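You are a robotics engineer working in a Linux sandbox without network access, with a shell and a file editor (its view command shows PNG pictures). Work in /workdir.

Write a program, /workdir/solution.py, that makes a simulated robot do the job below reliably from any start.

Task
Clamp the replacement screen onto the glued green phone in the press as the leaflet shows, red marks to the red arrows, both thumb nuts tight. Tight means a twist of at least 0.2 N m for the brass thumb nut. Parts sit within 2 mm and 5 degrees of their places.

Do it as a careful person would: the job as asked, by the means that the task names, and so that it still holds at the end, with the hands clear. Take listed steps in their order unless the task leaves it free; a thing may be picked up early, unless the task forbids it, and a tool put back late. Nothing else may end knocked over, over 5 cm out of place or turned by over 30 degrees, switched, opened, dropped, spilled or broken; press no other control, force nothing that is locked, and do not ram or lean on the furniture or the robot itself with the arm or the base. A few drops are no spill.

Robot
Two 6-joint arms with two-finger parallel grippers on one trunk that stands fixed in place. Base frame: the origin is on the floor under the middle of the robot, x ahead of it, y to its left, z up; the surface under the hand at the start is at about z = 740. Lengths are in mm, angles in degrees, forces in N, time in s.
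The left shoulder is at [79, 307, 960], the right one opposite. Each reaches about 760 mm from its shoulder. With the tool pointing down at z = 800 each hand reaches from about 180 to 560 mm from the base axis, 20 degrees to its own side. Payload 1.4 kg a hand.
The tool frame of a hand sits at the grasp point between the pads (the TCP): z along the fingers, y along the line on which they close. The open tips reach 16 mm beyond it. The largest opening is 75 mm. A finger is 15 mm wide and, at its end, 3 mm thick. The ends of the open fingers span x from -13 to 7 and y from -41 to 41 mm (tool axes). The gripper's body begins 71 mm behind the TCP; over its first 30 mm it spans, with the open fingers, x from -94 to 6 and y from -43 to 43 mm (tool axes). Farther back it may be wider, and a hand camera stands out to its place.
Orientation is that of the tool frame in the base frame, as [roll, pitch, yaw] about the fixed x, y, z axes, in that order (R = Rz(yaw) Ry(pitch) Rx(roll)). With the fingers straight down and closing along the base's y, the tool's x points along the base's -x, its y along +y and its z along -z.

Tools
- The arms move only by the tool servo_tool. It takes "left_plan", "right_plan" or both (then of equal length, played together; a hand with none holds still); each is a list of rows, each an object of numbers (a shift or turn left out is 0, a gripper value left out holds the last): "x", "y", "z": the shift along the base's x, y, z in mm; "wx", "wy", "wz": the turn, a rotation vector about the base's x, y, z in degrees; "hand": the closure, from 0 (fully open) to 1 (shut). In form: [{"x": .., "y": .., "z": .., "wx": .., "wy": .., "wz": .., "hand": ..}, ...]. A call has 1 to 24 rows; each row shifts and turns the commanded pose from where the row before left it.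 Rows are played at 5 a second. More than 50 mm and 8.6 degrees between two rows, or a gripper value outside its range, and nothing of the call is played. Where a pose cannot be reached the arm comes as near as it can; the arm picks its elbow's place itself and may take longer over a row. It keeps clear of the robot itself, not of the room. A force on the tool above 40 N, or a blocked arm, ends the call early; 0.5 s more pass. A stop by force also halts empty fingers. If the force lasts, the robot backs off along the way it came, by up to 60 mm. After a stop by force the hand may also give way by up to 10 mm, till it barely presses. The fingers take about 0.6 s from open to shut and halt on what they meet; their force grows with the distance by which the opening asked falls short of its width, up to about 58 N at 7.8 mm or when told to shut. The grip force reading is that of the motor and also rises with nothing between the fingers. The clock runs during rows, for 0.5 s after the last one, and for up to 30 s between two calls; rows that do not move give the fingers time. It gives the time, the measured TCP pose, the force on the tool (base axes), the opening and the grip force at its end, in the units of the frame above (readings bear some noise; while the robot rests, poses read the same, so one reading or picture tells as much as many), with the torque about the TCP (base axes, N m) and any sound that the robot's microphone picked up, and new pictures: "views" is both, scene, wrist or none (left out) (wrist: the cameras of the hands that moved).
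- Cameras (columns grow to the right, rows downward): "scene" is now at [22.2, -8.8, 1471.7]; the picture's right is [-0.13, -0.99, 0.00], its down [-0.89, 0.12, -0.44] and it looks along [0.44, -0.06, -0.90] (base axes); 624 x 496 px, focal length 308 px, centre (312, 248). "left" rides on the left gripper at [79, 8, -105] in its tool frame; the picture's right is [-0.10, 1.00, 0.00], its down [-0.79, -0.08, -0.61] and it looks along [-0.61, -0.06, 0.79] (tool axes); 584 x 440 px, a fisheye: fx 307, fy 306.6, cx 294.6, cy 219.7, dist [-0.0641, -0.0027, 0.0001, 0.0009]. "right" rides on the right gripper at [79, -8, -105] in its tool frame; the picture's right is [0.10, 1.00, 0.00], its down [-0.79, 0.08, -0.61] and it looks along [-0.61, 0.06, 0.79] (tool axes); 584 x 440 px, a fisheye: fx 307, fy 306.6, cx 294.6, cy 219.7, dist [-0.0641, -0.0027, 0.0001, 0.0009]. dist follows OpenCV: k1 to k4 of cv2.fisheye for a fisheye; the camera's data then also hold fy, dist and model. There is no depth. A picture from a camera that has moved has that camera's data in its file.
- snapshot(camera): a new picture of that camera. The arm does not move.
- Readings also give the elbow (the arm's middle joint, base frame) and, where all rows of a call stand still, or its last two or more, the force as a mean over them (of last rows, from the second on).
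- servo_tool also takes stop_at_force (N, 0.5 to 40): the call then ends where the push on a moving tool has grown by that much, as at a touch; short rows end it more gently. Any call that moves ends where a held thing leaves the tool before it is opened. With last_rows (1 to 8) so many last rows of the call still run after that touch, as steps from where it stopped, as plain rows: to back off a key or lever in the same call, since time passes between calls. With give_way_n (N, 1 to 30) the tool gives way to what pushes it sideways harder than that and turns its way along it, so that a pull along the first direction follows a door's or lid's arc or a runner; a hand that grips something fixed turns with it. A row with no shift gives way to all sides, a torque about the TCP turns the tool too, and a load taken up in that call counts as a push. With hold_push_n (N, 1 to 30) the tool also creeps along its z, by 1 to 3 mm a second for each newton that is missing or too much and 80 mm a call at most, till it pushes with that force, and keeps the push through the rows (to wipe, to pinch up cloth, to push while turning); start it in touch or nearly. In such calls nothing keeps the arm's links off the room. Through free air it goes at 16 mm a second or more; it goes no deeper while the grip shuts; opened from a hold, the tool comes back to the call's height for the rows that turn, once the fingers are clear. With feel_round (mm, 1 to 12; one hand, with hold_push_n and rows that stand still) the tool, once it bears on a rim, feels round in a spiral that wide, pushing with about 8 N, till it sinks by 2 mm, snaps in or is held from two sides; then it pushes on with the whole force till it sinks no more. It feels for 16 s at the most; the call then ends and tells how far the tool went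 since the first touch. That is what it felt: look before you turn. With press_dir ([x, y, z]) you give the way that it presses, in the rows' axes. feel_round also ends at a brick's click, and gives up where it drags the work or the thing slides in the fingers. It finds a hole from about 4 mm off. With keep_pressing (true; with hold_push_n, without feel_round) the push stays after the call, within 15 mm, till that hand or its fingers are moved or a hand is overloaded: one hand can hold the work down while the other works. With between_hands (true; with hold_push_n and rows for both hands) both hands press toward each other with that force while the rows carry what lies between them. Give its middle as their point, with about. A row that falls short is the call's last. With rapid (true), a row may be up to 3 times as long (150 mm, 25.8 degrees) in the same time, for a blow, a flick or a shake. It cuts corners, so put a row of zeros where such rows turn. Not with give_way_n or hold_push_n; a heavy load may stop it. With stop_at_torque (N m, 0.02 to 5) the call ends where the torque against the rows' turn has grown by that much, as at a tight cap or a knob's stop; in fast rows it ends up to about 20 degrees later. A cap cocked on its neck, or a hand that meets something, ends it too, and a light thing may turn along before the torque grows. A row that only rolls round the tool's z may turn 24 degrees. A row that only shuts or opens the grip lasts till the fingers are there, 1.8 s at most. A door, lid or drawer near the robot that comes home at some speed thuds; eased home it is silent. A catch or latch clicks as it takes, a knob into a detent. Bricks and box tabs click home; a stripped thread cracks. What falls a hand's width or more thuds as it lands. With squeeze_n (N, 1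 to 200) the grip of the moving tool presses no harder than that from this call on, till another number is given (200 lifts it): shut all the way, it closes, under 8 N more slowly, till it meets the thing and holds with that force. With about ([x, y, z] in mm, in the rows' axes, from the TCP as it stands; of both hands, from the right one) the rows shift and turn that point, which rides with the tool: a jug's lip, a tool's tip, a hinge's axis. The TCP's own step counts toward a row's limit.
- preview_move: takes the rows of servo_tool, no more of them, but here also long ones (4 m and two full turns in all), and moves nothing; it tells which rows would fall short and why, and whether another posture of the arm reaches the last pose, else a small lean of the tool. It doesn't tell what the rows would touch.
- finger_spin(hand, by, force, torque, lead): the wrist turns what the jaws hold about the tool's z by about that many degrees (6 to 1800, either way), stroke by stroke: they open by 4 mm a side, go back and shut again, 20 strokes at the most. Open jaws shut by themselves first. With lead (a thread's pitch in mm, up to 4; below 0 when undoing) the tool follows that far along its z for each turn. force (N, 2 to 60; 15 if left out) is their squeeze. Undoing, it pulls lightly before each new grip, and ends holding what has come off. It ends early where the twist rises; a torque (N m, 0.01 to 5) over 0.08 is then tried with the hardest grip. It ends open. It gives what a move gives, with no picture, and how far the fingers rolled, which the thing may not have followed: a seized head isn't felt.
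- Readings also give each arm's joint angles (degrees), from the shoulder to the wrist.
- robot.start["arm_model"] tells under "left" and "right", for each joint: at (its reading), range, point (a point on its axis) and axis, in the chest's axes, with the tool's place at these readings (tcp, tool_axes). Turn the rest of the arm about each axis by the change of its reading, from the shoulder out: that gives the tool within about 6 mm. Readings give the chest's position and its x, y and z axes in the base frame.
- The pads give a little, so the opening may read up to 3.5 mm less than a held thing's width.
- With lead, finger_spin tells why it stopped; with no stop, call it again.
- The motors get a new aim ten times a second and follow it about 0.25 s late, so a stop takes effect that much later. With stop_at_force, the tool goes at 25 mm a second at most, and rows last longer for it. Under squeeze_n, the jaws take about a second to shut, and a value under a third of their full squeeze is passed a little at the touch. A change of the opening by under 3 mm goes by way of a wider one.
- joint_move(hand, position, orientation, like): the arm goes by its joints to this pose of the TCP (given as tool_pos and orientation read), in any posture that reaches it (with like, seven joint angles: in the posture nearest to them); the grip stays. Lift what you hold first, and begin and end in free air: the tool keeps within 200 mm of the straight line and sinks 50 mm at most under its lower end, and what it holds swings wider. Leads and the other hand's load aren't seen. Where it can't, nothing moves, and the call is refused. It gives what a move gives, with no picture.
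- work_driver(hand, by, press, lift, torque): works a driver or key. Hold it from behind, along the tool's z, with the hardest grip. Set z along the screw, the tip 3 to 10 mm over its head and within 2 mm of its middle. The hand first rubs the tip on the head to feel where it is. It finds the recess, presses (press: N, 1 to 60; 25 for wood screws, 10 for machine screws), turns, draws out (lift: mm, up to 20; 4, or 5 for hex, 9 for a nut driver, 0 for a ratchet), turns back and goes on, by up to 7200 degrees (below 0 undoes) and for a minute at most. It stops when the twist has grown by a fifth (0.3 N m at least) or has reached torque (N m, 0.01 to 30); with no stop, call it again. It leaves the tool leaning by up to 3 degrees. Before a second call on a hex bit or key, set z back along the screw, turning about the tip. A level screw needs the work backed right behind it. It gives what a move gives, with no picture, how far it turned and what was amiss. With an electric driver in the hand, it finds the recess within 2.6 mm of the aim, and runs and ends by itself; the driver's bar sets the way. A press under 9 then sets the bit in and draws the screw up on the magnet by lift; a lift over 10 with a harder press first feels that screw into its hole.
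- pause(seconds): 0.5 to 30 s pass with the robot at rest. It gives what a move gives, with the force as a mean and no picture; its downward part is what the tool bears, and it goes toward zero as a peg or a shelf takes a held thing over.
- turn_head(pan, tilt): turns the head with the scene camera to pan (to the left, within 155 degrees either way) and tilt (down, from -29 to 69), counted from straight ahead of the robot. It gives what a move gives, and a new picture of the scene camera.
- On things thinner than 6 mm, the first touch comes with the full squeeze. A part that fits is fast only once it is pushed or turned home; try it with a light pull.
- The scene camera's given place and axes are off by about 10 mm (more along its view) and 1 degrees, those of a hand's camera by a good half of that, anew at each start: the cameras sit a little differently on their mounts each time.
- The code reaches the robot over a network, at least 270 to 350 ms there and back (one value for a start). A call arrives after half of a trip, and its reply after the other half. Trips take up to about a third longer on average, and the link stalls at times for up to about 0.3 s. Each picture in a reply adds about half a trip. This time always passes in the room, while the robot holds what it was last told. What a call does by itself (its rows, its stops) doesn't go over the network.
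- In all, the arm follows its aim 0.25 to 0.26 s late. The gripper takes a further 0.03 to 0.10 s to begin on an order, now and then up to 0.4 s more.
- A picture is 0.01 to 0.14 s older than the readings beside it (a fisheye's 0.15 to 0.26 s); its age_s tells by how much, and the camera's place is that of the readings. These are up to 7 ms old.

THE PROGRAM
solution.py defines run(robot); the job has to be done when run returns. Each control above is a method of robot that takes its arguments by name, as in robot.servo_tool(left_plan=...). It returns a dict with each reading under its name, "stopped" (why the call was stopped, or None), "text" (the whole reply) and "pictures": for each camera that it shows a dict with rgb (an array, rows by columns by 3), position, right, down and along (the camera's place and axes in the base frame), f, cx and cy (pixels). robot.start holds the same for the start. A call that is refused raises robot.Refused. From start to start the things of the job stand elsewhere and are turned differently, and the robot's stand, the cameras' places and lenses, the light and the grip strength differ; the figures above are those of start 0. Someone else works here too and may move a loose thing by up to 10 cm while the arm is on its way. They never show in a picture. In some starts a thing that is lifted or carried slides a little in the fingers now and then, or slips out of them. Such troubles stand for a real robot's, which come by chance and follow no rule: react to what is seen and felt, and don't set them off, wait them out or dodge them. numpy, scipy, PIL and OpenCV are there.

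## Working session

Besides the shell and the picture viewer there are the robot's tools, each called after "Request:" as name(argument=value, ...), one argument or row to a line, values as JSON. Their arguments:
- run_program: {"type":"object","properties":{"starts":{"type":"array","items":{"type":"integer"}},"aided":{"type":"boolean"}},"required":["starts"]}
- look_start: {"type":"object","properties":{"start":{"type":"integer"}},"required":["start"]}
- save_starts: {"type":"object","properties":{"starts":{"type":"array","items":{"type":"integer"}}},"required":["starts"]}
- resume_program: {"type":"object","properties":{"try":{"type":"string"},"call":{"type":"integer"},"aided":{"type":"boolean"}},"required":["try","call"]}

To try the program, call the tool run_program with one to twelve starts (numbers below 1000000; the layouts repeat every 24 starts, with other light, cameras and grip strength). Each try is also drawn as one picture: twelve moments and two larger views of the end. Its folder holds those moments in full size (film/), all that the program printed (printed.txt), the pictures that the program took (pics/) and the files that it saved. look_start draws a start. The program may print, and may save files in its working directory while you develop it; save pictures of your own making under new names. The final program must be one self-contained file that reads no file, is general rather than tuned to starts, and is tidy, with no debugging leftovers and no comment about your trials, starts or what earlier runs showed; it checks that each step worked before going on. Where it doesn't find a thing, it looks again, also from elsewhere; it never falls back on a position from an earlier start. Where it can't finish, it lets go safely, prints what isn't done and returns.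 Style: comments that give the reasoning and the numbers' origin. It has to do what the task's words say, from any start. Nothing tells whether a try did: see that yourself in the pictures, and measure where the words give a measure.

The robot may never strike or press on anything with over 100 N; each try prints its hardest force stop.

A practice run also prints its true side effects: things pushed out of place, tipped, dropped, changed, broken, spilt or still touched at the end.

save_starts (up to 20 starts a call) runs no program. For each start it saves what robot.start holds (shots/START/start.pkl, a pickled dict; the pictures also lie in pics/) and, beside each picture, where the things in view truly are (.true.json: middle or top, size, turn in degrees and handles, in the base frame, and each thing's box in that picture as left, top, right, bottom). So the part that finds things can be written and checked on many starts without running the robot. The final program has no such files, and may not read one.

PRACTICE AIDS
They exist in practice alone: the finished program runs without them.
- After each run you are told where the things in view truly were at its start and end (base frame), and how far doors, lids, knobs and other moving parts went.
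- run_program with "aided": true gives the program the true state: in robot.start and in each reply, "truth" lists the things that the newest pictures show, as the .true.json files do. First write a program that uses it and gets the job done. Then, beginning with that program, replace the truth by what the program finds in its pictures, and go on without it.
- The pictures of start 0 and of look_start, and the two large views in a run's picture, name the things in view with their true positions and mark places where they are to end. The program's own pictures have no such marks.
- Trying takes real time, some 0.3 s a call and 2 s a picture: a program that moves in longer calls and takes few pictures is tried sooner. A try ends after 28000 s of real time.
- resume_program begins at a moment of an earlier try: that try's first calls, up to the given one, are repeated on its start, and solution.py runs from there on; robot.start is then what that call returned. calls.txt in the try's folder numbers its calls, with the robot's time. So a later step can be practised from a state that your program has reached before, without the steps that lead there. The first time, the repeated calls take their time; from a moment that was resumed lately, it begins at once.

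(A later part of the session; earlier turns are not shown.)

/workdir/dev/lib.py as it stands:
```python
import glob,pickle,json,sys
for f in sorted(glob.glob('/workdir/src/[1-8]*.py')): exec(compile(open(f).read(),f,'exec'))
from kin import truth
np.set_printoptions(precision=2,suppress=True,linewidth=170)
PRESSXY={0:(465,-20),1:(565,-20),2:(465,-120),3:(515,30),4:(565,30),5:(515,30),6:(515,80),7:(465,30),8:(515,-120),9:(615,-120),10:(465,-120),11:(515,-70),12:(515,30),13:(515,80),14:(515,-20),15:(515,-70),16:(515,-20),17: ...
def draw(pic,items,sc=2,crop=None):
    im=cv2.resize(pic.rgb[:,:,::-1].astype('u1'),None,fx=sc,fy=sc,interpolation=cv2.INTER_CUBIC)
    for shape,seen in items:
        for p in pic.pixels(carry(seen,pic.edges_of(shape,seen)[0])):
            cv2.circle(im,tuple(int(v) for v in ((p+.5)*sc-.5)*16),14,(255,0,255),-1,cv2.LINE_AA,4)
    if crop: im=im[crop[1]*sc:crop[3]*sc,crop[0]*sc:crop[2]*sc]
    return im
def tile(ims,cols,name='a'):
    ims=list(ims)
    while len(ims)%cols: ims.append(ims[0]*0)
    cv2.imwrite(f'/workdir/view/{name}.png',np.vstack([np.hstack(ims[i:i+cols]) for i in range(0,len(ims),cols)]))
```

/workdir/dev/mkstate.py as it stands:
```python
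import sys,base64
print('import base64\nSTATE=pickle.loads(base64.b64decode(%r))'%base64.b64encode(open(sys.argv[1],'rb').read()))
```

```bash
cd /workdir && sed -n 1,300p src/60_steps.py
```

```text
# ---------------------------------------------------------------- the job

# The twist (N m) that a nut must resist beyond the arm's own friction: twice the 0.2 that is asked,
# since that friction scatters by up to 0.1. The hardest grip holds up to about 0.8.
TIGHT = .42


class Job(Bench):
    def __init__(self, robot):
        super().__init__(robot)
        self.friction = {arm: [] for arm in self.arms}      # the twists read while the nuts ran free
        self.tuned = self.clamped = False

    def work(self):
        """Does whatever is still to do, from a fresh look at the bench."""
        self.free_hands()
        self.orient()
        for shape in PARTS:
            if shape not in self.stack:
                self.lay(shape)
        for arm in (self.right, self.left):
            if arm not in self.on_stud:
                self.put_nut_on(arm)
        if not self.clamped:
            self.clamp()
        self.tidy_up()

    def undone(self):
        steps = [f'the {shape.name} is not in the press' for shape in PARTS if shape not in self.stack]
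        steps += [f'the {arm.name} stud has no nut' for arm in self.arms if arm not in self.on_stud]
        return steps + ['the press or a board is not back in its place' if self.clamped else 'the nuts are not tight']

    def free_hands(self):
        """What is still held goes back to where it was taken from."""
        self.play()
        for arm in self.arms:
            if arm.load and arm.grips(arm.load.width):
                self.set_down(arm, arm.taken_at)
            elif arm.load or arm.opening < 70:
                self.let_go(arm)
        self.park(*self.arms)
        self.play()

    def orient(self):
        """Finds the things, and tunes both hands' cameras on their fingers and on the press."""
        self.survey()
        if not self.tuned:
            for arm in self.arms:
                pictures = Picture(self.robot.start['pictures'][arm.name]), self.picture(arm.name)
                arm.mount = inv(max(map(arm.find_mount, pictures), key=lambda fit: fit.hits).seen)
            self.tuned = True
        for arm in self.arms:
            arm.open_to(75).travel(self.vantage(arm, shift(y=35 * arm.side) @ self.on_stud_pose(arm, -55)))
        for arm in self.arms:
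            self.see_press(arm, self.look(arm), 85)

    # -------- the press is drawn to where both arms can work on it, and pushed back at the end

    def on_stud_pose(self, arm, depth, *others):
        stud = self.stud(arm)
        tilt = self.reach_out(arm, depth, stud, *others) + 3
        if tilt == np.inf:
            raise Trouble('the press stands out of reach')
        # Upright hands stay parallel, since their bodies would meet beyond the studs.
        return pinch(stud, depth, arm.bearing(stud) * min(1, tilt / 30), tilt)

    def slide_press(self, goal):
        """Both hands take the press by its studs, or by the nuts on them."""
        move, top = shift(*(goal - self.places[PRESS])[:2, 3]), max([PARTS[shape].top for shape in self.stack], default=0)

        def tool(arm):
            depth = NUT_DEPTH - self.nut_top(arm) if arm in self.on_stud else min(20, STUD_TOP - top - 3)
            return self.on_stud_pose(arm, depth, move @ self.stud(arm))

        self.homes.setdefault(PRESS, self.places[PRESS])
        self.park(*self.arms)
        self.play()
        for arm in self.arms:
            arm.open_to(50).travel(aloft(tool(arm)))
        tools = {}
        for arm in self.arms:       # each hand goes by its own view of the press
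            self.see_press(arm, self.look(arm), 30)
            tools[arm] = tool(arm)
        for arm in self.arms:
            arm.travel(tools[arm]).wait()
        for arm in self.arms:
            self.settle(arm, tools[arm], 2, 2)
        self.shut(200 if self.stack else 35, *self.arms)
        if not all(arm.grips(NUT.width if arm in self.on_stud else 6) for arm in self.arms):
            raise Trouble('a hand has missed its stud')
        self.places[PRESS] = self.drag(self.arms, move) @ self.places[PRESS]
        for arm in self.arms:
            self.see_press(arm, self.look(arm), 15)
        if apart(self.places[PRESS], goal) > 15:
            raise Trouble('the press has not come along')

    def tidy_up(self):
        """What was drawn near goes back, to within 2 or 3 cm of where it stood."""
        for shape, home in reversed(self.homes.items()):
            away = apart(self.places[shape], home)
            if away > 35:
                move = shift(*(home - self.places[shape])[:2, 3] * (1 - 15 / away))
                self.slide_press(move @ self.places[PRESS]) if shape is PRESS else self.slide_board(shape, move)
        self.park(*self.arms)
        self.play()

    def work_tilt(self, press, margin):
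        """The least tilt with which both hands lay parts into a press that stands there, if they
        also reach straight down onto their nuts; else None."""
        studs = {arm: shift(*(press @ inv(self.places[PRESS]) @ self.stud(arm))[:3, 3]) for arm in self.arms}
        if all(arm.reaches(pinch(stud, 0, arm.bearing(stud)), margin=margin) for arm, stud in studs.items()):
            for tilt in (8, 12, 16, 20):
                if all(arm.reaches(pinch(press, 0, 90 - 90 * arm.side, tilt), margin=margin) for arm in self.arms):
                    return tilt

    def draw_press_near(self):
        press = self.places[PRESS]
        if (self.work_tilt(press, 0 if self.stack else 8) or 99) <= 16:
            return
        boards = [hull_of(board.at(self.places[board]), board.at(self.pull_for(shape) @ self.places[board]))
                  for shape, board in ((SCREEN, GREY_BOARD), (PLATE, BLACK_BOARD))]
        # The table is known to go on as far as the nearest thing on it.
        nearest = min([board[:, 0, 0].min() for board in boards] + [nut[0, 3] for nut in self.nuts])
        options = []
        for x, y in itertools.product(np.arange(max(nearest + 15, 370), 500, 10), range(-100, 101, 10)):
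            spot = flat(x, y, PRESS_TOP, yaw_of(self.homes.get(PRESS, press)))
            tilt = self.work_tilt(spot, 12)
            if tilt:
                way = hull_of(PRESS.at(press), *[PRESS.at(shift(y=aside) @ spot) for aside in (-15, 15)])
                overlap = sum(cv2.intersectConvexConvex(way, board)[0] for board in boards)
                options.append((apart(press, spot) + 6 * tilt + overlap / 5, spot))
        if not options:
            raise Trouble('there is no room for the press within reach')
        spot = min(options, key=lambda option: option[0])[1]
        self.clear_way(PRESS.at(press), PRESS.at(spot))
        self.slide_press(spot)

    # -------- the parts

    def pull_for(self, shape):
        """The shift toward its arm that brings a loose part within reach."""
        where = self.places[shape]
        arm = self.arm_for(self.places[PARTS[shape].board])
        if shape not in self.stack:
            way = (arm.foot - where)[:2, 3] / apart(arm.foot, where)
            for length in range(0, 150, 5):
                if self.grip_on(arm, shape, shift(*way * length) @ where, 12) is not None:
                    return shift(*way * (length + 15 if length else 0))
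        return np.eye(4)

    def slide_board(self, board, move):
        """Shifts a board by a rib of its front row, which is free by then."""
        where = self.places[board]
        arm = self.arm_for(where)
        row = min(part.row for part in PARTS.values() if part.board is board)
        rib = min((flat(x, row, RIB_TOP - BOARD_TOP, 90) for x in (-RIB_X, RIB_X)), key=lambda rib: apart(where @ rib, arm.foot))
        tilt = self.reach_out(arm, 5, *[shift(*(place @ rib)[:3, 3]) for place in (where, move @ where)]) + 3
        self.homes.setdefault(board, where)
        self.park(self.other(arm))
        arm.open_to(45).travel(aloft(pinch(where @ rib, 5, 0, tilt)))
        fit = self.see(arm, self.look(arm), board, where, 30, LYING)
        where = level(arm.camera @ fit.seen, BOARD_TOP)
        tool = pinch(where @ rib, 5.5, 0, tilt)
        self.settle(arm.open_to(30).travel(over(tool, 12)).go(tool, .15).wait(), tool, 3, 1)
        self.shut(45, arm)
        if not arm.grips(RIB_WIDTH):
            raise Trouble(f'the fingers have missed the rib of the {board.name}')
        move, area = self.drag([arm], move), hull_of(board.at(where))
        self.places[board] = where
        self.places = {shape: move @ place if outside(area, place) < 0 else place for shape, place in self.places.items()}
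        self.nuts = [move @ nut if nut[2, 3] > TABLE + NUT_HEIGHT and outside(area, nut) < 20 else nut for nut in self.nuts]

    def ribs_of(self, shape):
        """The pose of a part that waits on its ribs."""
        return self.places[PARTS[shape].board] @ shift(0, PARTS[shape].row, RIB_TOP - BOARD_TOP + shape.height)

    def crowding(self, shape, where):
        """By how many mm the ground under the fingers is too high for a grip across a part at this place."""
        fingers = [where @ shift(y=side * (shape.width / 2 + 7)) for side in (-1, 1)]
        return max(0, *[self.ground(finger) - finger[2, 3] + min(shape.height - 2, 2) for finger in fingers])

    def pick_part(self, arm, shape, grip):
        """grip: gives the tool pose for a part's pose, or None. Tells whether there was one."""
        where = self.places[shape]
        arm.open_to(75)
        for above, reach in ((60, 45), (14, 10), (0, 0)):
            tool = grip(where)
            if tool is None:
                return False
            if above:
                arm.travel(self.vantage(arm, over(tool, above))) if reach > 10 else arm.go(over(tool, above), .5)
                self.places[shape] = where = self.see_part(arm, self.look(arm), shape, where, reach)
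        self.grasp(arm, tool, shape, where, PARTS[shape].squeeze)
        return True

    def put_back(self, arm, shape):
        """Takes a part that has strayed with whatever grip is in reach, and lays it on its ribs again."""
        spots = [self.ribs_of(shape) @ turn('z', by) for by in (0, 15, -15, 30, -30)]
        spots = [spot for spot in spots if self.grip_on(arm, shape, spot, 12) is not None] or spots
        options = itertools.product((0, 180), (0, 6, -6, 12, -12), range(0, 41, 8), (0, 5, -5, 10, -10, 15, -15))
        options = sorted(options, key=lambda option: option[0] / 20 + abs(option[1]) + abs(option[2] - 12) / 2 + 3 * abs(option[3]))
        ends = []

        def grip(where):
            favoured = (0, 15, -15, 30, -30)[self.misses.count(shape) % 5]
            along = min(range(-30, 31, 15), key=lambda x: 20 * round(self.crowding(shape, where @ shift(x))) + abs(x - favoured))
            for end, twist, tilt, lean in options:      # the raised finger too must reach down the part's side
                depth = self.depth_on(shape, where) + shape.width / 2 * abs(np.tan(np.radians(lean)))
                hold = pinch(shift(along), depth, 90 - 90 * arm.side + end + twist, tilt, lean)
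                ends[:] = [spot @ hold for spot in spots if arm.reaches(spot @ hold)] if arm.reaches(where @ hold) else []
                if ends:
                    return where @ hold

        if not self.pick_part(arm, shape, grip):
            raise Trouble(f'the {shape.name} lies out of reach')
        self.set_down(arm, ends[0])
        self.places[shape] = level(ends[0] @ arm.held)

    def check_load(self, arm, picture):
        """Close over the phone the screen's dark rim is lost, so it is fitted only if its marks have moved."""
        if arm.load is SCREEN:
            marks = arm.mount @ self.see(arm, picture, SCREEN_MARKS, arm.tool @ arm.held, 6, LYING).seen
            if np.linalg.norm(carry(marks, (-54, 0, 0)) - carry(arm.held, (-54, 0, 0))) < .5:
                return
        self.see_load(arm, picture)

    def seat(self, shape):
        """A part's place in the press's frame. The screen goes where the phone has come to lie."""
        return level(self.stack[PHONE] if shape is SCREEN else np.eye(4), PARTS[shape].top)

    def place_part(self, arm, shape):
        """Lines the held part up by pictures of it and the press, lowers it and lets it go."""
        part, seat = PARTS[shape], self.seat(shape)

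        def tool(above):
            return over(self.places[PRESS] @ seat @ inv(arm.held), above)

        def misfit(reach=6):
            picture = self.look(arm)
            self.see_load(arm, picture, 12) if reach > 6 else self.check_load(arm, picture)
            return inv(self.see_press(arm, picture, reach) @ seat) @ arm.tool @ arm.held

        def on_arc(above):      # from here the shoulder alone lowers the part to where it is to enter
            return arm.true_tool(arm.lowered(arm.solve(tool(entry))[0], entry - above))

        def off(q):
            return to_step(inv(tool(0) @ arm.held) @ arm.true_tool(q) @ arm.held)

        def error(q):
            height = off(q)[2]
            x, y, _, *turns = off(q if shape is SCREEN else arm.lowered(q, height - entry))
            return np.array([x, y, height - hover, *turns]) / (play, play, 1.5, 1.3, 1, play)

        arm.travel(self.vantage(arm, shift(-40) @ tool(part.guide + 20)))       # aside, or the part hides the press
        misfit(30)
        tips = [FINGERTIP + (x, y, 0) for x in (-5.5, 5.5) for y in (-shape.width / 2, shape.width / 2)]
        gap = part.gap + max(0, -carry(inv(arm.held), tips)[:, 2].min() - part.depth)
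        entry = part.guide or gap
        hover = entry if shape is SCREEN else entry + 4
        arm.travel(on_arc(hover + 8))
        misfit()
        arm.note_droop()
        arm.go(on_arc(hover), .1)
        for attempt in range(45):
            play = .5 + .01 * attempt       # the brackets leave 0.5 mm, and their edges guide a little
            seen = misfit()
            print('misfit', to_step(seen), error(arm.joints), arm.force, arm.aim - arm.joints)  #DEV
            if self.nudge(arm, error):
                continue
            if shape is SCREEN:
                break
            # An aim 13 mm beyond a touch presses with about 4 N, enough to slip past an edge.
            arm.sink(off(arm.joints)[2] - entry + (13 if part.guide else 1))
            seen = misfit()
            print('lowered', to_step(seen), shape.at(seen)[:, 2].max(), arm.force)  #DEV
            if shape.at(seen)[:, 2].max() < entry - 1.5 if part.guide else apart(seen, np.eye(4)) < play + .4:
                if part.guide and seen[2, 3] > gap + 2:
                    self.settle(arm.go(tool(gap), .1).wait(), tool(gap), 3, 1.5, 3)
                break
            arm.go(on_arc(hover + 3)).go(on_arc(hover), .05)
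        else:
            raise Trouble(f'the {shape.name} could not be lined up')
        self.let_go(arm)

    def inspect(self, arm, shape):
        """Whether a part sits within 2 mm and 5 degrees of its place; only then it counts as in the press."""
        picture, seat = self.look(arm), self.seat(shape)
        self.stack[shape] = seat
        try:
            press = self.see_press(arm, picture, 10)
        finally:
            del self.stack[shape]
        fit = self.see(arm, picture, *((SCREEN_MARKS, press @ seat, 8, LYING) if shape is SCREEN else (shape, press @ seat, 8)))
        off = inv(press @ seat) @ arm.camera @ fit.seen
        print('RESULT', shape.name, to_step(off))  #DEV
        if apart(off, np.eye(4)) < 2 and off[2, 3] < 2.5 and max(tilt_of(off), abs(yaw_of(off))) < 5:
            self.stack[shape] = seat @ level(off, 0)
        return shape in self.stack

    def laying(self, shape):
```

```bash
cd /workdir && sed -n 301,600p src/60_steps.py; cat src/70_run.py; cat dev/build.sh; cat dev/e20.py; cat dev/a42.py
```

```text
        """The arm that lays a part, and its tilt. The other arm gets out of the way."""
        arm = self.arm_for(self.places[PARTS[shape].board])
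        self.park(self.other(arm))
        self.play()
        tools = {tilt: pinch(self.places[PRESS], 0, 90 - 90 * arm.side, tilt) for tilt in (8, 12, 16)}
        return arm, min([tilt for tilt, tool in tools.items() if arm.reaches(tool, margin=8)], default=20)

    def is_seated(self, shape):
        arm, tilt = self.laying(shape)
        arm.open_to(75).travel(aloft(pinch(self.places[PRESS], 0, 90 - 90 * arm.side, tilt)))
        return self.inspect(arm, shape)

    def lay(self, shape):
        self.draw_press_near()
        board, press = PARTS[shape].board, self.places[PRESS]
        if apart(self.places[shape], press) < 8 and self.is_seated(shape):      # left there by an earlier attempt
            return
        on_press = cv2.intersectConvexConvex(hull_of(shape.at(self.places[shape])), hull_of(PRESS.at(press)))[0]
        if self.stack and (on_press or shape is PLATE and self.setbacks):
            below = list(self.stack)[-1]        # a part that has fallen may have knocked this one aside
            if on_press:
                self.put_back(self.laying(shape)[0], shape)
            if not self.is_seated(below):
                raise Trouble(f'the {below.name} has been shifted')
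        arm, tilt = self.laying(shape)

        def grip(where):
            strayed = apart(where, self.ribs_of(shape)) > 25
            if not strayed or (self.crowding(shape, where) < 1 and shape not in self.misses):
                return self.grip_on(arm, shape, where, tilt)

        for _ in range(4):
            if self.pick_part(arm, shape, grip):
                self.place_part(arm, shape)
                if not self.inspect(arm, shape):
                    raise Trouble(f'the {shape.name} has not settled in its place')
                return
            move = self.pull_for(shape)
            if apart(self.places[shape], self.ribs_of(shape)) > 25 or tilt_of(self.places[shape]) > 3 or not move[:2, 3].any():
                self.put_back(arm, shape)
            else:
                self.clear_way(board.at(self.places[board]), board.at(move @ self.places[board]))
                self.slide_board(board, move)
        raise Trouble(f'the {shape.name} lies out of reach')

    # -------- the nuts

    def tip_nut_over(self, nut):
        """Tells whether a nut stood on its rim; if so, the shut fingers have tipped it onto its hub."""
        arm = self.arm_for(nut)
        self.park(self.other(arm))
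        arm.open_to(75).travel(self.vantage(arm, pinch(nut, -60, arm.bearing(nut), self.nut_tilt(arm, nut))))
        picture, plane = self.look(arm), inv(arm.camera) @ nut

        def search(lie):
            return picture.search(nut_silhouette(lie, inv(plane)[:3, 3]), plane, (45, 45), (0,), 1, covers=arm.covers())

        on_rim = shift(-NUT_HEAD / 2, 0, NUT_RADIUS - NUT_HEIGHT) @ turn('y', -90)      # its hub points along x
        score, seen, yaw = max(((*search(turn('z', yaw) @ on_rim), yaw) for yaw in range(0, 360, 10)), key=lambda hit: hit[0])
        print('rim', picture.n, score, search(np.eye(4))[0], yaw)  #DEV
        if score < max(search(np.eye(4))[0] + .1, .5):
            return False
        ends = [shift(*carry(arm.camera @ seen @ turn('z', yaw), (x, 0, 0))) for x in (-24, 10)]
        start, end = (pinch(place, -5, arm.bearing(place), self.nut_tilt(arm, *ends)) for place in ends)
        self.settle(arm.open_to(0).travel(start).wait(), start, 3, 1.5)
        arm.go(end, .08).rise()
        self.play()
        return True

    def hub_is_up(self, nut):
        """Mirroring brass hides the hub from the camera, so the fingers feel how wide the nut's top is."""
        arm = self.arm_for(nut)
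        where, tilt = self.find_nut(arm, over(nut, NUT_HEAD - NUT_HEIGHT))
        for depth in np.arange(-5, 10, 2.5):       # from well above, as heights are some mm off
            tool = pinch(level(where, nut[2, 3]), depth, 0, tilt)
            self.settle(arm.go(tool, .15).wait(), tool, 2, 1)
            self.shut(15, arm)
            width = arm.opening
            print('felt', depth, width)  #DEV
            arm.open_to(45, 3)
            if width > HUB_RADIUS:
                return width < HUB_RADIUS + NUT_RADIUS
        raise Trouble('the fingers have missed a nut')

    def turn_nut_over(self, nut):
        """Rolls a nut onto its rim and, with a new grip, onto its hub. The hand can tilt by 47 degrees
        one way and 36 the other before it meets the board; the nut falls the rest of each quarter turn."""
        arm = self.arm_for(nut)
        where, _ = self.find_nut(arm, over(nut, NUT_HEAD - NUT_HEIGHT), twists=(-90 * arm.side,))
        heights = NUT_HEAD / 2, NUT_RADIUS, NUT_HEIGHT - NUT_HEAD / 2       # of the head's middle, in turn

        def tool(height, tilt):     # the tool tilts about that middle
            return level(where, BOARD_TOP + height) @ turn('y', 47 - tilt) @ pinch(shift(3), 2.5, 0, 47)

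        def roll(height, first, last):
            for tilt in np.linspace(first, last, 15):
                arm.go(tool(height, tilt))

        roll(22, 0, 47)
        for before, after in zip(heights, heights[1:]):
            self.settle(arm.go(tool(before, 47), .1).wait(), tool(before, 47), 2, 1)
            self.shut(50, arm)
            if not arm.grips(NUT.width):
                raise Trouble('the fingers have missed a nut')
            arm.go(tool(22, 47), .15)
            roll(22, 47, -36)
            self.settle(arm.go(tool(after + 2, -36), .08).wait(), tool(after + 2, -36), 4, 2.5, 1)
            print('rolled', arm.opening, arm.force)  #DEV
            arm.slacken().open_to(45, 3)
            # The fingers stay round a nut that stands on its rim, so that it can't roll off.
            roll(after + 3, -36, 47 if after == NUT_RADIUS else 0)
        arm.rise()
        self.play()

    def right_nut(self, nut):
        """A nut that has fallen may lie any way up. Gives its pose, once it is known to be upright."""
        if self.tip_nut_over(nut):
            raise Trouble('a nut had to be tipped off its rim')
        if self.nut_tilt(self.arm_for(nut), nut) > 9:
            nut = self.shelve_nut(nut)
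        if self.hub_is_up(nut):
            self.turn_nut_over(self.shelve_nut(nut))
            raise Trouble('a nut had to be turned over')
        return nut

    def put_nut_on(self, side):
        """Sets a loose nut on the stud on one arm's side."""
        self.draw_press_near()
        stud = self.stud(side)

        def easiest(nuts):
            return min(((self.reach_out(arm, NUT_DEPTH, nut, stud), arm, nut) for arm in self.arms for nut in nuts),
                       key=lambda way: (way[0], way[1] is not side, apart(way[2], stud)))

        nut = easiest(self.nuts)[2]
        if self.fumbled:
            nut = self.right_nut(nut)
        if easiest([nut])[0] > 25:
            nut = self.shelve_nut(nut)
        arm = easiest([nut])[1]
        self.park(self.other(arm))
        self.pick_nut(arm, nut, self.nut_tilt(arm, nut, stud))
        self.slip_nut_on(arm, side)
        picture = self.look(arm)
        self.see_press(arm, picture, 20)
        self.see_nut(arm, picture, over(self.stud(side), NUT_HEIGHT - NUT_SLIDE), 4, NUT_TOP)
        self.on_stud[side] = 0
        self.fumbled -= 1

    def see_stud(self, arm, picture, side):
        """Ties an arm to the place where it sees a stud stand out of the plate."""
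        hole = over(self.stud(side), PLATE_TOP - STUD_TOP)
        edge = hole @ turn('z', direction(arm.camera, hole) - 90) @ shift(y=-4)
        seen = arm.camera @ self.see(arm, picture, STUD, edge @ turn('x', 90), 8, UPRIGHT).seen
        arm.anchor = shift(*-edge[:2, :2] @ on_plane(edge, arm.camera, seen)) @ arm.anchor

    def slip_nut_on(self, arm, side):
        """One camera can't tell a higher nut from a farther one, so the last 3 mm are felt for."""
        def tool(above):
            return self.holding_nut_at(arm, over(self.stud(side), NUT_HEIGHT + above))

        def sunk():
            return (tool(0) - arm.tool)[2, 3]

        def look():
            picture = self.look(arm)
            self.see_load(arm, picture, 8)
            return picture

        # Under a push the soft wrist lets the nut slide outward, so it is set on a little short.
        for aside, short in itertools.product((0, 0, 1, -1), (1.2, .5, 2.5)):
            arm.travel(tool(20))
            self.see_press(arm, look(), 25)
            arm.go(tool(14), .2)
            self.see_stud(arm, look(), side)
            offset = carry(turn('z', arm.bearing(self.stud(side))), (-short, aside, 0))
            self.settle(arm, shift(*offset) @ tool(5), .6, 2)
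            self.bear_down(arm)
            print('rest', sunk(), (arm.tool @ arm.held - self.stud(side))[:2, 3], arm.force)  #DEV
            if sunk() < 6:      # it rests on the stud's tip, which tells how high it sits in the fingers
                if sunk() < 4:
                    arm.held = inv(arm.tool) @ over(arm.tool @ arm.held, sunk())
                self.bear_down(arm, feel_round=12)
            look()
            # It also sinks if its hub slides down beside the stud, but then it is over 9 mm aside.
            beside = on_plane(over(self.stud(side), NUT_HEIGHT - NUT_SLIDE), arm.camera, arm.tool @ arm.held)
            print('hop', sunk(), beside, arm.force)  #DEV
            if sunk() > 6 and np.linalg.norm(beside) < 5.5:
                self.let_go(arm)
            arm.rise()
            self.play()
            self.retake_aims()
            if not arm.load:
                return
        raise Trouble('a nut would not go onto its stud')

    def on_nut(self, arm, yaw):
        """The upright tool pose on the nut of an arm's stud, turned that far from the wrist's middle."""
        return pinch(self.stud(arm), NUT_DEPTH - self.nut_top(arm), arm.bearing(self.stud(arm)) + yaw)

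    def go_to_nut(self, arm):
        self.park(self.other(arm))
        self.play()
        nut = over(self.stud(arm), self.nut_top(arm))
        arm.open_to(45).travel(aloft(self.on_nut(arm, 90 - 25 * (self.setbacks % 3))))
        arm.anchor = shift(*(nut - self.see_nut(arm, self.look(arm), nut, 25, NUT_TOP))[:2, 3]) @ arm.anchor
        arm.travel(self.on_nut(arm, 90))

    def swing(self, arm, end, step):
        """Turns the tool about the stud. The wrist's roll axis is 44 mm off the fingers, so all joints move."""
        start = wrap(yaw_of(arm.true_tool(arm.goal)) - yaw_of(self.on_nut(arm, 0)))
        for yaw in np.linspace(start, end, int(abs(end - start) / step) + 2)[1:]:
            arm.go(self.on_nut(arm, yaw), 3)
        arm.wait()
        self.play(rapid=True)

    def grip_nut(self, arm, squeeze):
        self.swing(arm, 90, 23)
        self.settle(arm, self.on_nut(arm, 90), 2.5, 2.5, 3)
        self.shut(squeeze, arm)
        if not arm.grips(NUT.width):
            raise Trouble('the fingers have missed a nut on its stud')

    def spin_nut(self, arm, turns):
        """Runs a free nut down, half a turn at a time, till it has made so many in all."""
        if self.on_stud[arm] < 360 * turns:
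            self.go_to_nut(arm)
        while self.on_stud[arm] < 360 * turns:
            self.grip_nut(arm, 20)
            self.swing(arm, -90, 15.5)
            print('spin', arm.name, arm.torque[2], round((arm.aim - arm.joints)[5], 1), arm.force, arm.opening)  #DEV
            self.friction[arm].append(arm.torque[2])
            self.on_stud[arm] += 180
            arm.slacken().open_to(45, 2)

    def tighten_nut(self, arm, most):
        """Turns a nut on by so many degrees at most. Gives those it took to be tight, else infinity."""
        self.go_to_nut(arm)
        self.grip_nut(arm, 200)
        turned = twist = 0
        while turned < most and twist < TIGHT:
            # On the plate the twist grows by about 0.01 N m a degree.
            turned = min(most, turned + (6 if turned < 12 or twist > TIGHT / 2 else 12))
            self.swing(arm, 90 - turned, 7)
            twist = arm.torque[2] - np.median(self.friction[arm])
            print(' %d:%.2f/%.1f' % (turned, twist, (arm.aim - arm.joints)[5]), end='')  #DEV
        self.on_stud[arm] += turned
        print(' turns %.2f' % (self.on_stud[arm] / 360), arm.name, arm.force, arm.opening)  #DEV
        arm.slacken().open_to(45, 2)
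        return turned if twist >= TIGHT else np.inf

    def clamp(self):
        """The nuts meet the plate after about six turns. They come down by turns, in ever smaller
        steps: one that is far ahead tips the plate, and under such leverage the nuts creep loose."""
        self.draw_press_near()
        for arm, turns in ((self.left, 4.5), (self.right, 5), (self.left, 5.5), (self.right, 5.5)):
            self.spin_nut(arm, turns)
        took = {arm: np.inf for arm in self.arms}
        for arm in [self.right, self.left] * 10:
            if took[arm] == np.inf or took[self.other(arm)] < np.inf:       # a tight nut waits for the other
                took[arm] = self.tighten_nut(arm, max(90, 5.9 * 360 - self.on_stud[arm]))
            # Done only when both, after a while on their own, prove to be tight still.
            if max(took.values()) <= 24:        # the pads may slip by one flat of the knurl
                self.clamped = True
                return
        raise Trouble('the nuts do not stay tight')


def run(robot):
    job = Job(robot)
    while job.setbacks < 25:
        try:
            job.work()
            print('The screen is clamped onto the phone and both nuts are tight.')
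            return
        except (Trouble, robot.Refused) as trouble:
            print(f'Looking again, since {trouble}.')
            job.setbacks += 1
    try:
        job.free_hands()
    except (Trouble, robot.Refused) as trouble:
        print(f'The hands may not be clear, since {trouble}.')
    print(f"Not done: {'; '.join(job.undone())}.")
#!/bin/bash
# build.sh [state.pkl] : dev build
cd /workdir
(for f in src/[1-8]*.py; do cat $f; echo; done; cat dev/dbg.py; [ -n "$1" ] && python dev/mkstate.py $1; cat dev/${2:-e20}.py) > solution.py
python -m py_compile solution.py && python -m pyflakes solution.py 2>/dev/null | head
_run=run
_work=Job.work
def _w(self):
    import traceback,sys
    if 'STATE' in globals() and not self.tuned: restore(self,STATE)
    try: _work(self)
    except Trouble as t: print('TROUBLE call',_N[0],t,'|',' '.join(f.name for f in traceback.extract_tb(sys.exc_info()[2]) if len(f.name)>2));_TR.append(str(t));self.setbacks+=25*(_TR.count(str(t))>=4);raise
Job.work=_w;_TR=[]
def run(robot):
    def body(r):
        _run(r);r.snapshot(camera='scene');print('END',r.last['clock'],'calls',_N[0])
    logged(body)(robot)
    print(_TR,[l for l in open('log.txt') if l.startswith(('The screen is','Not done','END'))])
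import sys;sys.path.insert(0,'dev')
from lib import *
import time
class R: pass
for s in range(24,48):
    r=R();r.start=pickle.load(open(f'shots/{s-24}/start.pkl','rb'));j=Job(r);T=truth(s-24)
    p=Picture(pickle.load(open(glob.glob(f'runs/01[67]_start{s}/survey.pkl')[0],'rb'))['pictures']['scene']);t0=time.time()
    m=j.find_things(p);off=j.places[PRESS][:2,3]-PRESSXY[s-24]
    o=[(int(np.hypot(*(j.places[k][:2,3]-off-T[k.name][0]['centre'][:2]))),int(wrap(yaw_of(j.places[k])-T[k.name][0]['yaw']))) for k in PARTS if k.name in T]
    print(s,m and m.name,o,[int(apart(j.places[k],j.ribs_of(k))) for k in PARTS],round(time.time()-t0))
```

```bash
cd /workdir && sed -i 's/T\[k.name\]\[0\]/T[k.name]/g' dev/a42.py && timeout 560 python dev/a42.py
```

```text
24 None [(13, 0), (14, 0), (7, 1), (8, 1)] [7, 2, 2, 2] 17
25 None [(3, 0), (2, 0), (1, 0), (2, 1)] [2, 0, 1, 1] 17
26 None [(4, 0), (5, -3), (4, -1), (4, -1)] [0, 1, 1, 2] 17
27 None [(3, 0), (2, -1), (5, 0), (6, 0)] [3, 1, 0, 2] 17
28 None [(2, 0), (3, 0), (4, 0), (3, 1)] [0, 0, 1, 0] 16
29 None [(7, -1), (4, -1), (6, -1), (6, -1)] [2, 1, 1, 4] 12
30 None [(2, -1), (2, -2), (1, 0), (2, 0)] [0, 1, 0, 1] 15
31 None [(5, 1), (6, 0), (7, 0), (8, 0)] [1, 2, 1, 2] 16
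32 None [(11, -1), (9, -2), (11, 0), (12, 0)] [3, 2, 7, 5] 15
33 None [(11, -2), (11, -2), (8, -1), (9, -1)] [0, 0, 0, 2] 16
34 nut [(8, 2), (9, 1), (10, 1), (12, 2)] [1, 2, 0, 3] 11
35 None [(4, 0), (3, -1), (7, 0), (8, 0)] [1, 1, 0, 2] 14
36 None [(2, 0), (2, 0), (3, 1), (4, 1)] [1, 1, 0, 1] 14
37 None [(7, -1), (8, -2), (7, 0), (6, 0)] [1, 2, 1, 2] 13
38 None [(4, -1), (4, 0), (5, 0), (6, 1)] [1, 1, 1, 2] 12
39 None [(8, 0), (6, -2), (5, 0), (5, -1)] [0, 0, 1, 1] 12
40 None [(4, 0), (2, -1), (4, -1), (3, -1)] [1, 1, 1, 1] 11
41 None [(6, -1), (8, -1), (8, -2), (7, -1)] [1, 0, 1, 2] 10
42 None [(9, 1), (9, 2), (10, 0), (14, -1)] [1, 3, 0, 5] 12
43 None [(5, -1), (6, -1), (4, -1), (5, -1)] [1, 2, 1, 1] 14
44 None [(5, 1), (5, -1), (1, 0), (0, 0)] [0, 0, 1, 1] 15
45 None [(4, 1), (6, -1), (5, 0), (6, 0)] [0, 0, 1, 1] 15
46 None [(8, -1), (8, -1), (7, 0), (6, 0)] [3, 0, 1, 1] 13
47 None [(2, 0), (2, -1), (2, 0), (0, 0)] [2, 0, 1, 1] 13
```

```bash
cd /workdir && dev/build.sh && cp -r src src_v7
```

```text
(no output)
```

Request:
run_program(
  starts=[54,49,50,51,56,57,58,59,60,61,62,63],
  aided=true,
)

```text
start 54: the program ran to its end; ended at 1134 s after 521 calls; force stops 0; side effects: none; picture: runs/047_start54/film.png
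truly, at the start (base frame, mm): glued green phone middle [376.0, 351.0, 757.0], turned -86.0 degrees; replacement screen middle [472.0, 357.0, 754.0], turned -86.0 degrees; yellow rubber pad middle [549.0, -232.0, 756.0], turned -87.0 degrees; blue pressure plate middle [636.0, -227.0, 757.0], turned -87.0 degrees; brass thumb nut middle [616.0, 117.0, 747.0], turned -88.0 degrees; brass thumb nut middle [399.0, 80.0, 747.0], turned 22.0 degrees; grey screen board middle [422.0, 354.0, 746.0], turned -86.0 degrees; screen press base middle [515.0, 80.0, 765.0], turned -90.0 degrees; black press board middle [553.0, -232.0, 747.0], turned -87.0 degrees
truly, at the end (base frame, mm): glued green phone middle [497.0, 59.0, 758.0], turned -88.0 degrees; replacement screen middle [498.0, 59.0, 760.0], turned -88.0 degrees; yellow rubber pad middle [498.0, 60.0, 764.0], turned -88.0 degrees; blue pressure plate middle [497.0, 59.0, 771.0], turned -88.0 degrees; brass thumb nut middle [494.0, 137.0, 783.0], turned -144.0 degrees; brass thumb nut middle [500.0, -19.0, 783.0], turned -120.0 degrees; grey screen board middle [422.0, 354.0, 746.0], turned -86.0 degrees; black press board middle [531.0, -234.0, 747.0], turned -87.0 degrees
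ok
['the nut is not where it was expected'] ['The screen is clamped onto the phone and both nuts are tight.\n', 'END 1133.5 calls 521\n']

start 49: the program ran to its end; ended at 1555 s after 640 calls; force stops 0; side effects: none; picture: runs/047_start49/film.png
truly, at the start (base frame, mm): glued green phone middle [486.0, 288.0, 757.0], turned -70.0 degrees; replacement screen middle [576.0, 322.0, 754.0], turned -70.0 degrees; yellow rubber pad middle [572.0, -336.0, 756.0], turned -100.0 degrees; blue pressure plate middle [659.0, -350.0, 757.0], turned -100.0 degrees; brass thumb nut middle [399.0, -197.0, 747.0], turned -81.0 degrees; brass thumb nut middle [382.0, -411.0, 747.0], turned 89.0 degrees; screen press base middle [565.0, -20.0, 765.0], turned -90.0 degrees; grey screen board middle [529.0, 304.0, 746.0], turned -70.0 degrees; black press board middle [576.0, -336.0, 747.0], turned -100.0 degrees
truly, at the end (base frame, mm): glued green phone middle [552.0, -20.0, 758.0], turned -89.0 degrees; replacement screen middle [552.0, -20.0, 760.0], turned -89.0 degrees; yellow rubber pad middle [552.0, -19.0, 764.0], turned -89.0 degrees; blue pressure plate middle [551.0, -20.0, 771.0], turned -89.0 degrees; brass thumb nut middle [553.0, -98.0, 783.0], turned -130.0 degrees; brass thumb nut middle [550.0, 58.0, 783.0], turned 109.0 degrees; grey screen board middle [529.0, 304.0, 746.0], turned -70.0 degrees; black press board middle [564.0, -338.0, 747.0], turned -101.0 degrees
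ok
['the screen has not settled in its place', 'the fingers shut to 59 mm, not on the screen', 'a move ended early (out of reach)', 'the fingers shut to 58 mm, not on the screen', 'the fingers shut to 59 mm, not on the screen', 'a move ended early (out of reach)', 'the screen is not where it was expected', 'the fingers shut to 58 mm, not on the screen', 'a move ended early (out of reach)', 'the fingers shut to 58 mm, not on the screen'] ['The screen is clamped onto the phone and both nuts are tight.\n', 'END 1554.7 calls 640\n']

start 50: the program ran to its end; ended at 577 s after 203 calls; force stops 0; side effects: none; picture: runs/047_start50/film.png
truly, at the start (base frame, mm): glued green phone middle [450.0, 147.0, 757.0], turned -79.0 degrees; replacement screen middle [544.0, 165.0, 754.0], turned -79.0 degrees; yellow rubber pad middle [399.0, -442.0, 756.0], turned -101.0 degrees; blue pressure plate middle [485.0, -459.0, 757.0], turned -101.0 degrees; brass thumb nut middle [369.0, -33.0, 747.0], turned 141.0 degrees; brass thumb nut middle [585.0, -456.0, 747.0], turned -159.0 degrees; black press board middle [403.0, -443.0, 747.0], turned -101.0 degrees; grey screen board middle [495.0, 155.0, 746.0], turned -79.0 degrees
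truly, at the end (base frame, mm): glued green phone middle [425.0, -75.0, 758.0], turned -87.0 degrees; replacement screen middle [425.0, -75.0, 760.0], turned -87.0 degrees; yellow rubber pad middle [399.0, -442.0, 756.0], turned -101.0 degrees; blue pressure plate middle [485.0, -459.0, 757.0], turned -101.0 degrees; brass thumb nut middle [303.0, -489.0, 753.0], turned 63.0 degrees; brass thumb nut middle [585.0, -456.0, 747.0], turned -159.0 degrees; black press board middle [403.0, -443.0, 747.0], turned -101.0 degrees; grey screen board middle [495.0, 155.0, 746.0], turned -79.0 degrees
ok
['a move ended early (stopped in row 11 (left hand): the held thing left the tool; the commanded pose is now the measured one)', 'a move ended early (stopped in row 4 (left hand): the held thing left the tool; the commanded pose is now the measured one)', 'the fingers shut to 59 mm, not on the screen', 'the fingers shut to 58 mm, not on the screen', 'the fingers shut to 59 mm, not on the screen', 'the fingers shut to 58 mm, not on the screen', 'the fingers shut to 59 mm, not on the screen', 'a move ended early (stopped in row 4 (left hand): the held thing left the tool; the commanded pose is now the measured one)', 'the fingers shut to 59 mm, not on the screen'] ['Not done: the screen is not in the press; the pad is not in the press; the plate is not in the press; the left stud has no nut; the right stud has no nut; the nuts are not tight.\n', 'END 576.7 calls 203\n']

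start 51: the program ran to its end; ended at 999 s after 451 calls; force stops 0; side effects: none; picture: runs/047_start51/film.png
truly, at the start (base frame, mm): glued green phone middle [517.0, 293.0, 757.0], turned -72.0 degrees; replacement screen middle [608.0, 323.0, 754.0], turned -72.0 degrees; yellow rubber pad middle [504.0, -297.0, 756.0], turned -78.0 degrees; blue pressure plate middle [590.0, -279.0, 757.0], turned -78.0 degrees; brass thumb nut middle [327.0, 9.0, 747.0], turned 137.0 degrees; brass thumb nut middle [655.0, -24.0, 747.0], turned -43.0 degrees; screen press base middle [515.0, 30.0, 765.0], turned -90.0 degrees; black press board middle [508.0, -296.0, 747.0], turned -78.0 degrees; grey screen board middle [561.0, 307.0, 746.0], turned -72.0 degrees
truly, at the end (base frame, mm): glued green phone middle [497.0, 23.0, 758.0], turned -88.0 degrees; replacement screen middle [497.0, 24.0, 760.0], turned -88.0 degrees; yellow rubber pad middle [497.0, 24.0, 764.0], turned -89.0 degrees; blue pressure plate middle [497.0, 24.0, 771.0], turned -89.0 degrees; brass thumb nut middle [499.0, -55.0, 783.0], turned 67.0 degrees; brass thumb nut middle [495.0, 101.0, 783.0], turned -66.0 degrees; black press board middle [487.0, -300.0, 747.0], turned -77.0 degrees; grey screen board middle [550.0, 308.0, 746.0], turned -72.0 degrees
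ok
[] ['The screen is clamped onto the phone and both nuts are tight.\n', 'END 998.0 calls 451\n']

start 56: the program ran to its end; ended at 900 s after 396 calls; force stops 0; side effects: none; picture: runs/047_start56/film.png
truly, at the start (base frame, mm): glued green phone middle [461.0, 229.0, 757.0], turned -125.0 degrees; replacement screen middle [539.0, 173.0, 754.0], turned -125.0 degrees; yellow rubber pad middle [450.0, -442.0, 756.0], turned -82.0 degrees; blue pressure plate middle [538.0, -430.0, 757.0], turned -82.0 degrees; brass thumb nut middle [335.0, -89.0, 747.0], turned -75.0 degrees; brass thumb nut middle [632.0, -384.0, 747.0], turned -91.0 degrees; grey screen board middle [498.0, 202.0, 746.0], turned -125.0 degrees; screen press base middle [515.0, -120.0, 765.0], turned -90.0 degrees; black press board middle [454.0, -441.0, 747.0], turned -82.0 degrees
truly, at the end (base frame, mm): glued green phone middle [503.0, -105.0, 758.0], turned -86.0 degrees; replacement screen middle [502.0, -106.0, 760.0], turned -86.0 degrees; yellow rubber pad middle [503.0, -105.0, 764.0], turned -87.0 degrees; blue pressure plate middle [503.0, -106.0, 771.0], turned -87.0 degrees; brass thumb nut middle [507.0, -183.0, 783.0], turned -133.0 degrees; brass thumb nut middle [497.0, -28.0, 783.0], turned -77.0 degrees; black press board middle [454.0, -441.0, 747.0], turned -82.0 degrees; grey screen board middle [498.0, 202.0, 746.0], turned -125.0 degrees
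ok
[] ['The screen is clamped onto the phone and both nuts are tight.\n', 'END 898.9 calls 396\n']

start 57: the program ran to its end; ended at 1021 s after 470 calls; force stops 0; side effects: none; picture: runs/047_start57/film.png
truly, at the start (base frame, mm): glued green phone middle [501.0, 179.0, 757.0], turned -68.0 degrees; replacement screen middle [590.0, 214.0, 754.0], turned -68.0 degrees; yellow rubber pad middle [569.0, -376.0, 756.0], turned -97.0 degrees; blue pressure plate middle [657.0, -386.0, 757.0], turned -97.0 degrees; brass thumb nut middle [459.0, -157.0, 747.0], turned 43.0 degrees; brass thumb nut middle [529.0, -463.0, 753.0], turned -40.0 degrees; grey screen board middle [544.0, 196.0, 746.0], turned -68.0 degrees; black press board middle [573.0, -376.0, 747.0], turned -97.0 degrees
truly, at the end (base frame, mm): glued green phone middle [592.0, -104.0, 758.0], turned -90.0 degrees; replacement screen middle [592.0, -104.0, 760.0], turned -90.0 degrees; yellow rubber pad middle [593.0, -103.0, 764.0], turned -90.0 degrees; blue pressure plate middle [592.0, -105.0, 771.0], turned -90.0 degrees; brass thumb nut middle [592.0, -182.0, 783.0], turned 5.0 degrees; brass thumb nut middle [592.0, -26.0, 783.0], turned -23.0 degrees; black press board middle [563.0, -374.0, 747.0], turned -96.0 degrees; grey screen board middle [544.0, 196.0, 746.0], turned -68.0 degrees
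ok
['a hand has missed its stud'] ['The screen is clamped onto the phone and both nuts are tight.\n', 'END 1020.9 calls 470\n']

start 58: the program ran to its end; ended at 648 s after 281 calls; force stops 0; side effects: none; picture: runs/047_start58/film.png
truly, at the start (base frame, mm): glued green phone middle [435.0, 142.0, 757.0], turned -86.0 degrees; replacement screen middle [531.0, 149.0, 754.0], turned -86.0 degrees; yellow rubber pad middle [429.0, -425.0, 756.0], turned -90.0 degrees; blue pressure plate middle [517.0, -425.0, 757.0], turned -90.0 degrees; brass thumb nut middle [266.0, -356.0, 747.0], turned 10.0 degrees; brass thumb nut middle [755.0, -369.0, 747.0], turned 40.0 degrees; black press board middle [433.0, -425.0, 747.0], turned -90.0 degrees; grey screen board middle [481.0, 145.0, 746.0], turned -86.0 degrees; screen press base middle [465.0, -120.0, 765.0], turned -90.0 degrees
truly, at the end (base frame, mm): glued green phone middle [405.0, -76.0, 758.0], turned -90.0 degrees; replacement screen middle [405.0, -76.0, 760.0], turned -90.0 degrees; yellow rubber pad middle [405.0, -76.0, 764.0], turned -91.0 degrees; blue pressure plate middle [404.0, -77.0, 771.0], turned -90.0 degrees; brass thumb nut middle [404.0, -154.0, 789.0], turned 51.0 degrees; brass thumb nut middle [641.0, 57.0, 754.0], turned 67.0 degrees; black press board middle [433.0, -425.0, 747.0], turned -90.0 degrees; grey screen board middle [481.0, 145.0, 746.0], turned -86.0 degrees; screen press base middle [405.0, -76.0, 765.0], turned -90.0 degrees
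ok
['a move ended early (stopped in row 17 (left hand): the held thing left the tool; the commanded pose is now the measured one)', 'a move ended early (stopped in row 20 (right hand): the held thing left the tool; the commanded pose is now the measured one)', 'a nut lies out of reach', 'a nut lies out of reach', 'the nut is nowhere to be seen', 'a nut lies out of reach', 'a nut lies out of reach'] ['Not done: the left stud has no nut; the nuts are not tight.\n', 'END 647.4 calls 281\n']

start 59: the program ran to its end; ended at 525 s after 259 calls; force stops 0; side effects: none; picture: runs/047_start59/film.png
truly, at the start (base frame, mm): glued green phone middle [373.0, 252.0, 757.0], turned -93.0 degrees; replacement screen middle [469.0, 247.0, 754.0], turned -93.0 degrees; yellow rubber pad middle [441.0, -392.0, 756.0], turned -86.0 degrees; blue pressure plate middle [529.0, -386.0, 757.0], turned -86.0 degrees; brass thumb nut middle [359.0, -115.0, 747.0], turned -97.0 degrees; brass thumb nut middle [711.0, -318.0, 747.0], turned -79.0 degrees; grey screen board middle [419.0, 250.0, 746.0], turned -93.0 degrees; screen press base middle [515.0, -70.0, 765.0], turned -90.0 degrees; black press board middle [445.0, -392.0, 747.0], turned -86.0 degrees; press leaflet middle [733.0, -24.0, 873.0], turned -87.0 degrees
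truly, at the end (base frame, mm): glued green phone middle [465.0, -18.0, 758.0], turned -88.0 degrees; replacement screen middle [465.0, -17.0, 760.0], turned -88.0 degrees; yellow rubber pad middle [463.0, -17.0, 765.0], turned -89.0 degrees; blue pressure plate middle [548.0, -81.0, 744.0], turned -85.0 degrees; brass thumb nut middle [359.0, -115.0, 747.0], turned -97.0 degrees; brass thumb nut middle [711.0, -318.0, 747.0], turned -79.0 degrees; black press board middle [445.0, -392.0, 747.0], turned -86.0 degrees; grey screen board middle [419.0, 250.0, 746.0], turned -93.0 degrees
ok
['a move ended early (stopped in row 24 (right hand): the held thing left the tool; the commanded pose is now the measured one)', 'the fingers do not get round the plate', 'the fingers do not get round the plate', 'the fingers do not get round the plate', 'the fingers do not get round the plate'] ['Not done: the plate is not in the press; the left stud has no nut; the right stud has no nut; the nuts are not tight.\n', 'END 524.2 calls 259\n']

start 60: the program ran to its end; ended at 1227 s after 564 calls; force stops 0; side effects: none; picture: runs/047_start60/film.png
truly, at the start (base frame, mm): glued green phone middle [513.0, 319.0, 757.0], turned -125.0 degrees; replacement screen middle [591.0, 263.0, 754.0], turned -125.0 degrees; yellow rubber pad middle [450.0, -256.0, 756.0], turned -89.0 degrees; blue pressure plate middle [538.0, -254.0, 757.0], turned -89.0 degrees; brass thumb nut middle [651.0, -134.0, 747.0], turned 48.0 degrees; brass thumb nut middle [391.0, -109.0, 747.0], turned -13.0 degrees; black press board middle [454.0, -256.0, 747.0], turned -89.0 degrees; screen press base middle [515.0, 30.0, 765.0], turned -90.0 degrees; grey screen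 board middle [550.0, 292.0, 746.0], turned -125.0 degrees
truly, at the end (base frame, mm): glued green phone middle [501.0, 18.0, 758.0], turned -92.0 degrees; replacement screen middle [501.0, 18.0, 760.0], turned -92.0 degrees; yellow rubber pad middle [501.0, 20.0, 764.0], turned -92.0 degrees; blue pressure plate middle [501.0, 18.0, 771.0], turned -92.0 degrees; brass thumb nut middle [503.0, 96.0, 783.0], turned 40.0 degrees; brass thumb nut middle [498.0, -60.0, 783.0], turned -60.0 degrees; black press board middle [454.0, -256.0, 747.0], turned -89.0 degrees; grey screen board middle [551.0, 292.0, 746.0], turned -125.0 degrees
ok
['the nut is not where it was expected', 'the screen is not where it was expected', 'a move ended early (stopped in row 13 (left hand): the held thing left the tool; the commanded pose is now the measured one)', 'a move ended early (stopped in row 12 (right hand): the held thing left the tool; the commanded pose is now the measured one)'] ['The screen is clamped onto the phone and both nuts are tight.\n', 'END 1226.4 calls 564\n']

start 61: the program ran to its end; ended at 1656 s after 692 calls; force stops 0; side effects: none; picture: runs/047_start61/film.png
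truly, at the start (base frame, mm): glued green phone middle [476.0, 348.0, 757.0], turned -80.0 degrees; replacement screen middle [570.0, 364.0, 754.0], turned -80.0 degrees; yellow rubber pad middle [445.0, -248.0, 756.0], turned -81.0 degrees; blue pressure plate middle [531.0, -234.0, 757.0], turned -81.0 degrees; brass thumb nut middle [544.0, -58.0, 747.0], turned -108.0 degrees; brass thumb nut middle [342.0, -53.0, 747.0], turned 155.0 degrees; black press board middle [448.0, -247.0, 747.0], turned -81.0 degrees; grey screen board middle [521.0, 355.0, 746.0], turned -80.0 degrees
truly, at the end (base frame, mm): glued green phone middle [445.0, 8.0, 758.0], turned -92.0 degrees; replacement screen middle [446.0, 8.0, 760.0], turned -92.0 degrees; yellow rubber pad middle [447.0, 9.0, 764.0], turned -92.0 degrees; blue pressure plate middle [446.0, 8.0, 771.0], turned -92.0 degrees; brass thumb nut middle [448.0, 86.0, 783.0], turned -136.0 degrees; brass thumb nut middle [443.0, -70.0, 783.0], turned 90.0 degrees; grey screen board middle [521.0, 355.0, 746.0], turned -80.0 degrees; black press board middle [448.0, -245.0, 747.0], turned -81.0 degrees
ok
['the nut is not where it was expected', 'the pad has been shifted', 'the plate is not where it was expected', 'the nut is not where it was expected', 'the stud is not where it was expected', 'the stud is not where it was expected', 'the right hand cannot reach [446.  93. 828.]', 'a hand has missed its stud', 'a hand has missed its stud', 'a hand has missed its stud', 'a hand has missed its stud'] ['Not done: the press or a board is not back in its place.\n', 'END 1655.3 calls 692\n']

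start 62: the program ran to its end; ended at 1124 s after 505 calls; force stops 0; side effects: none; picture: runs/047_start62/film.png
truly, at the start (base frame, mm): glued green phone middle [444.0, 286.0, 757.0], turned -110.0 degrees; replacement screen middle [534.0, 252.0, 754.0], turned -110.0 degrees; yellow rubber pad middle [525.0, -329.0, 756.0], turned -99.0 degrees; blue pressure plate middle [612.0, -343.0, 757.0], turned -99.0 degrees; brass thumb nut middle [347.0, -83.0, 747.0], turned 46.0 degrees; brass thumb nut middle [340.0, -234.0, 747.0], turned 178.0 degrees; grey screen board middle [487.0, 270.0, 746.0], turned -110.0 degrees; screen press base middle [515.0, -20.0, 765.0], turned -90.0 degrees; black press board middle [529.0, -329.0, 747.0], turned -99.0 degrees
truly, at the end (base frame, mm): glued green phone middle [489.0, -16.0, 758.0], turned -91.0 degrees; replacement screen middle [490.0, -16.0, 760.0], turned -91.0 degrees; yellow rubber pad middle [489.0, -15.0, 764.0], turned -91.0 degrees; blue pressure plate middle [490.0, -16.0, 771.0], turned -91.0 degrees; brass thumb nut middle [489.0, -94.0, 783.0], turned -9.0 degrees; brass thumb nut middle [491.0, 62.0, 783.0], turned 159.0 degrees; black press board middle [509.0, -327.0, 747.0], turned -99.0 degrees; grey screen board middle [487.0, 270.0, 746.0], turned -110.0 degrees
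ok
['a move ended early (stopped in row 11 (right hand): the held thing left the tool; the commanded pose is now the measured one)', 'a move ended early (stopped in row 4 (right hand): the held thing left the tool; the commanded pose is now the measured one)'] ['The screen is clamped onto the phone and both nuts are tight.\n', 'END 1123.2 calls 505\n']

start 63: the program ran to its end; ended at 1079 s after 493 calls; force stops 0; side effects: none; picture: runs/047_start63/film.png
truly, at the start (base frame, mm): glued green phone middle [416.0, 218.0, 757.0], turned -106.0 degrees; replacement screen middle [509.0, 193.0, 754.0], turned -106.0 degrees; yellow rubber pad middle [548.0, -384.0, 756.0], turned -91.0 degrees; blue pressure plate middle [636.0, -385.0, 757.0], turned -91.0 degrees; brass thumb nut middle [358.0, -401.0, 747.0], turned 26.0 degrees; brass thumb nut middle [506.0, -236.0, 747.0], turned 19.0 degrees; grey screen board middle [461.0, 206.0, 746.0], turned -106.0 degrees; screen press base middle [515.0, -70.0, 765.0], turned -90.0 degrees; black press board middle [552.0, -384.0, 747.0], turned -91.0 degrees
truly, at the end (base frame, mm): glued green phone middle [510.0, -56.0, 758.0], turned -87.0 degrees; replacement screen middle [510.0, -56.0, 760.0], turned -87.0 degrees; yellow rubber pad middle [509.0, -56.0, 764.0], turned -88.0 degrees; blue pressure plate middle [509.0, -57.0, 771.0], turned -88.0 degrees; brass thumb nut middle [506.0, 22.0, 783.0], turned 46.0 degrees; brass thumb nut middle [513.0, -134.0, 783.0], turned -16.0 degrees; black press board middle [538.0, -380.0, 747.0], turned -90.0 degrees; grey screen board middle [461.0, 206.0, 746.0], turned -106.0 degrees
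ok
[] ['The screen is clamped onto the phone and both nuts are tight.\n', 'END 1078.6 calls 493\n']
```

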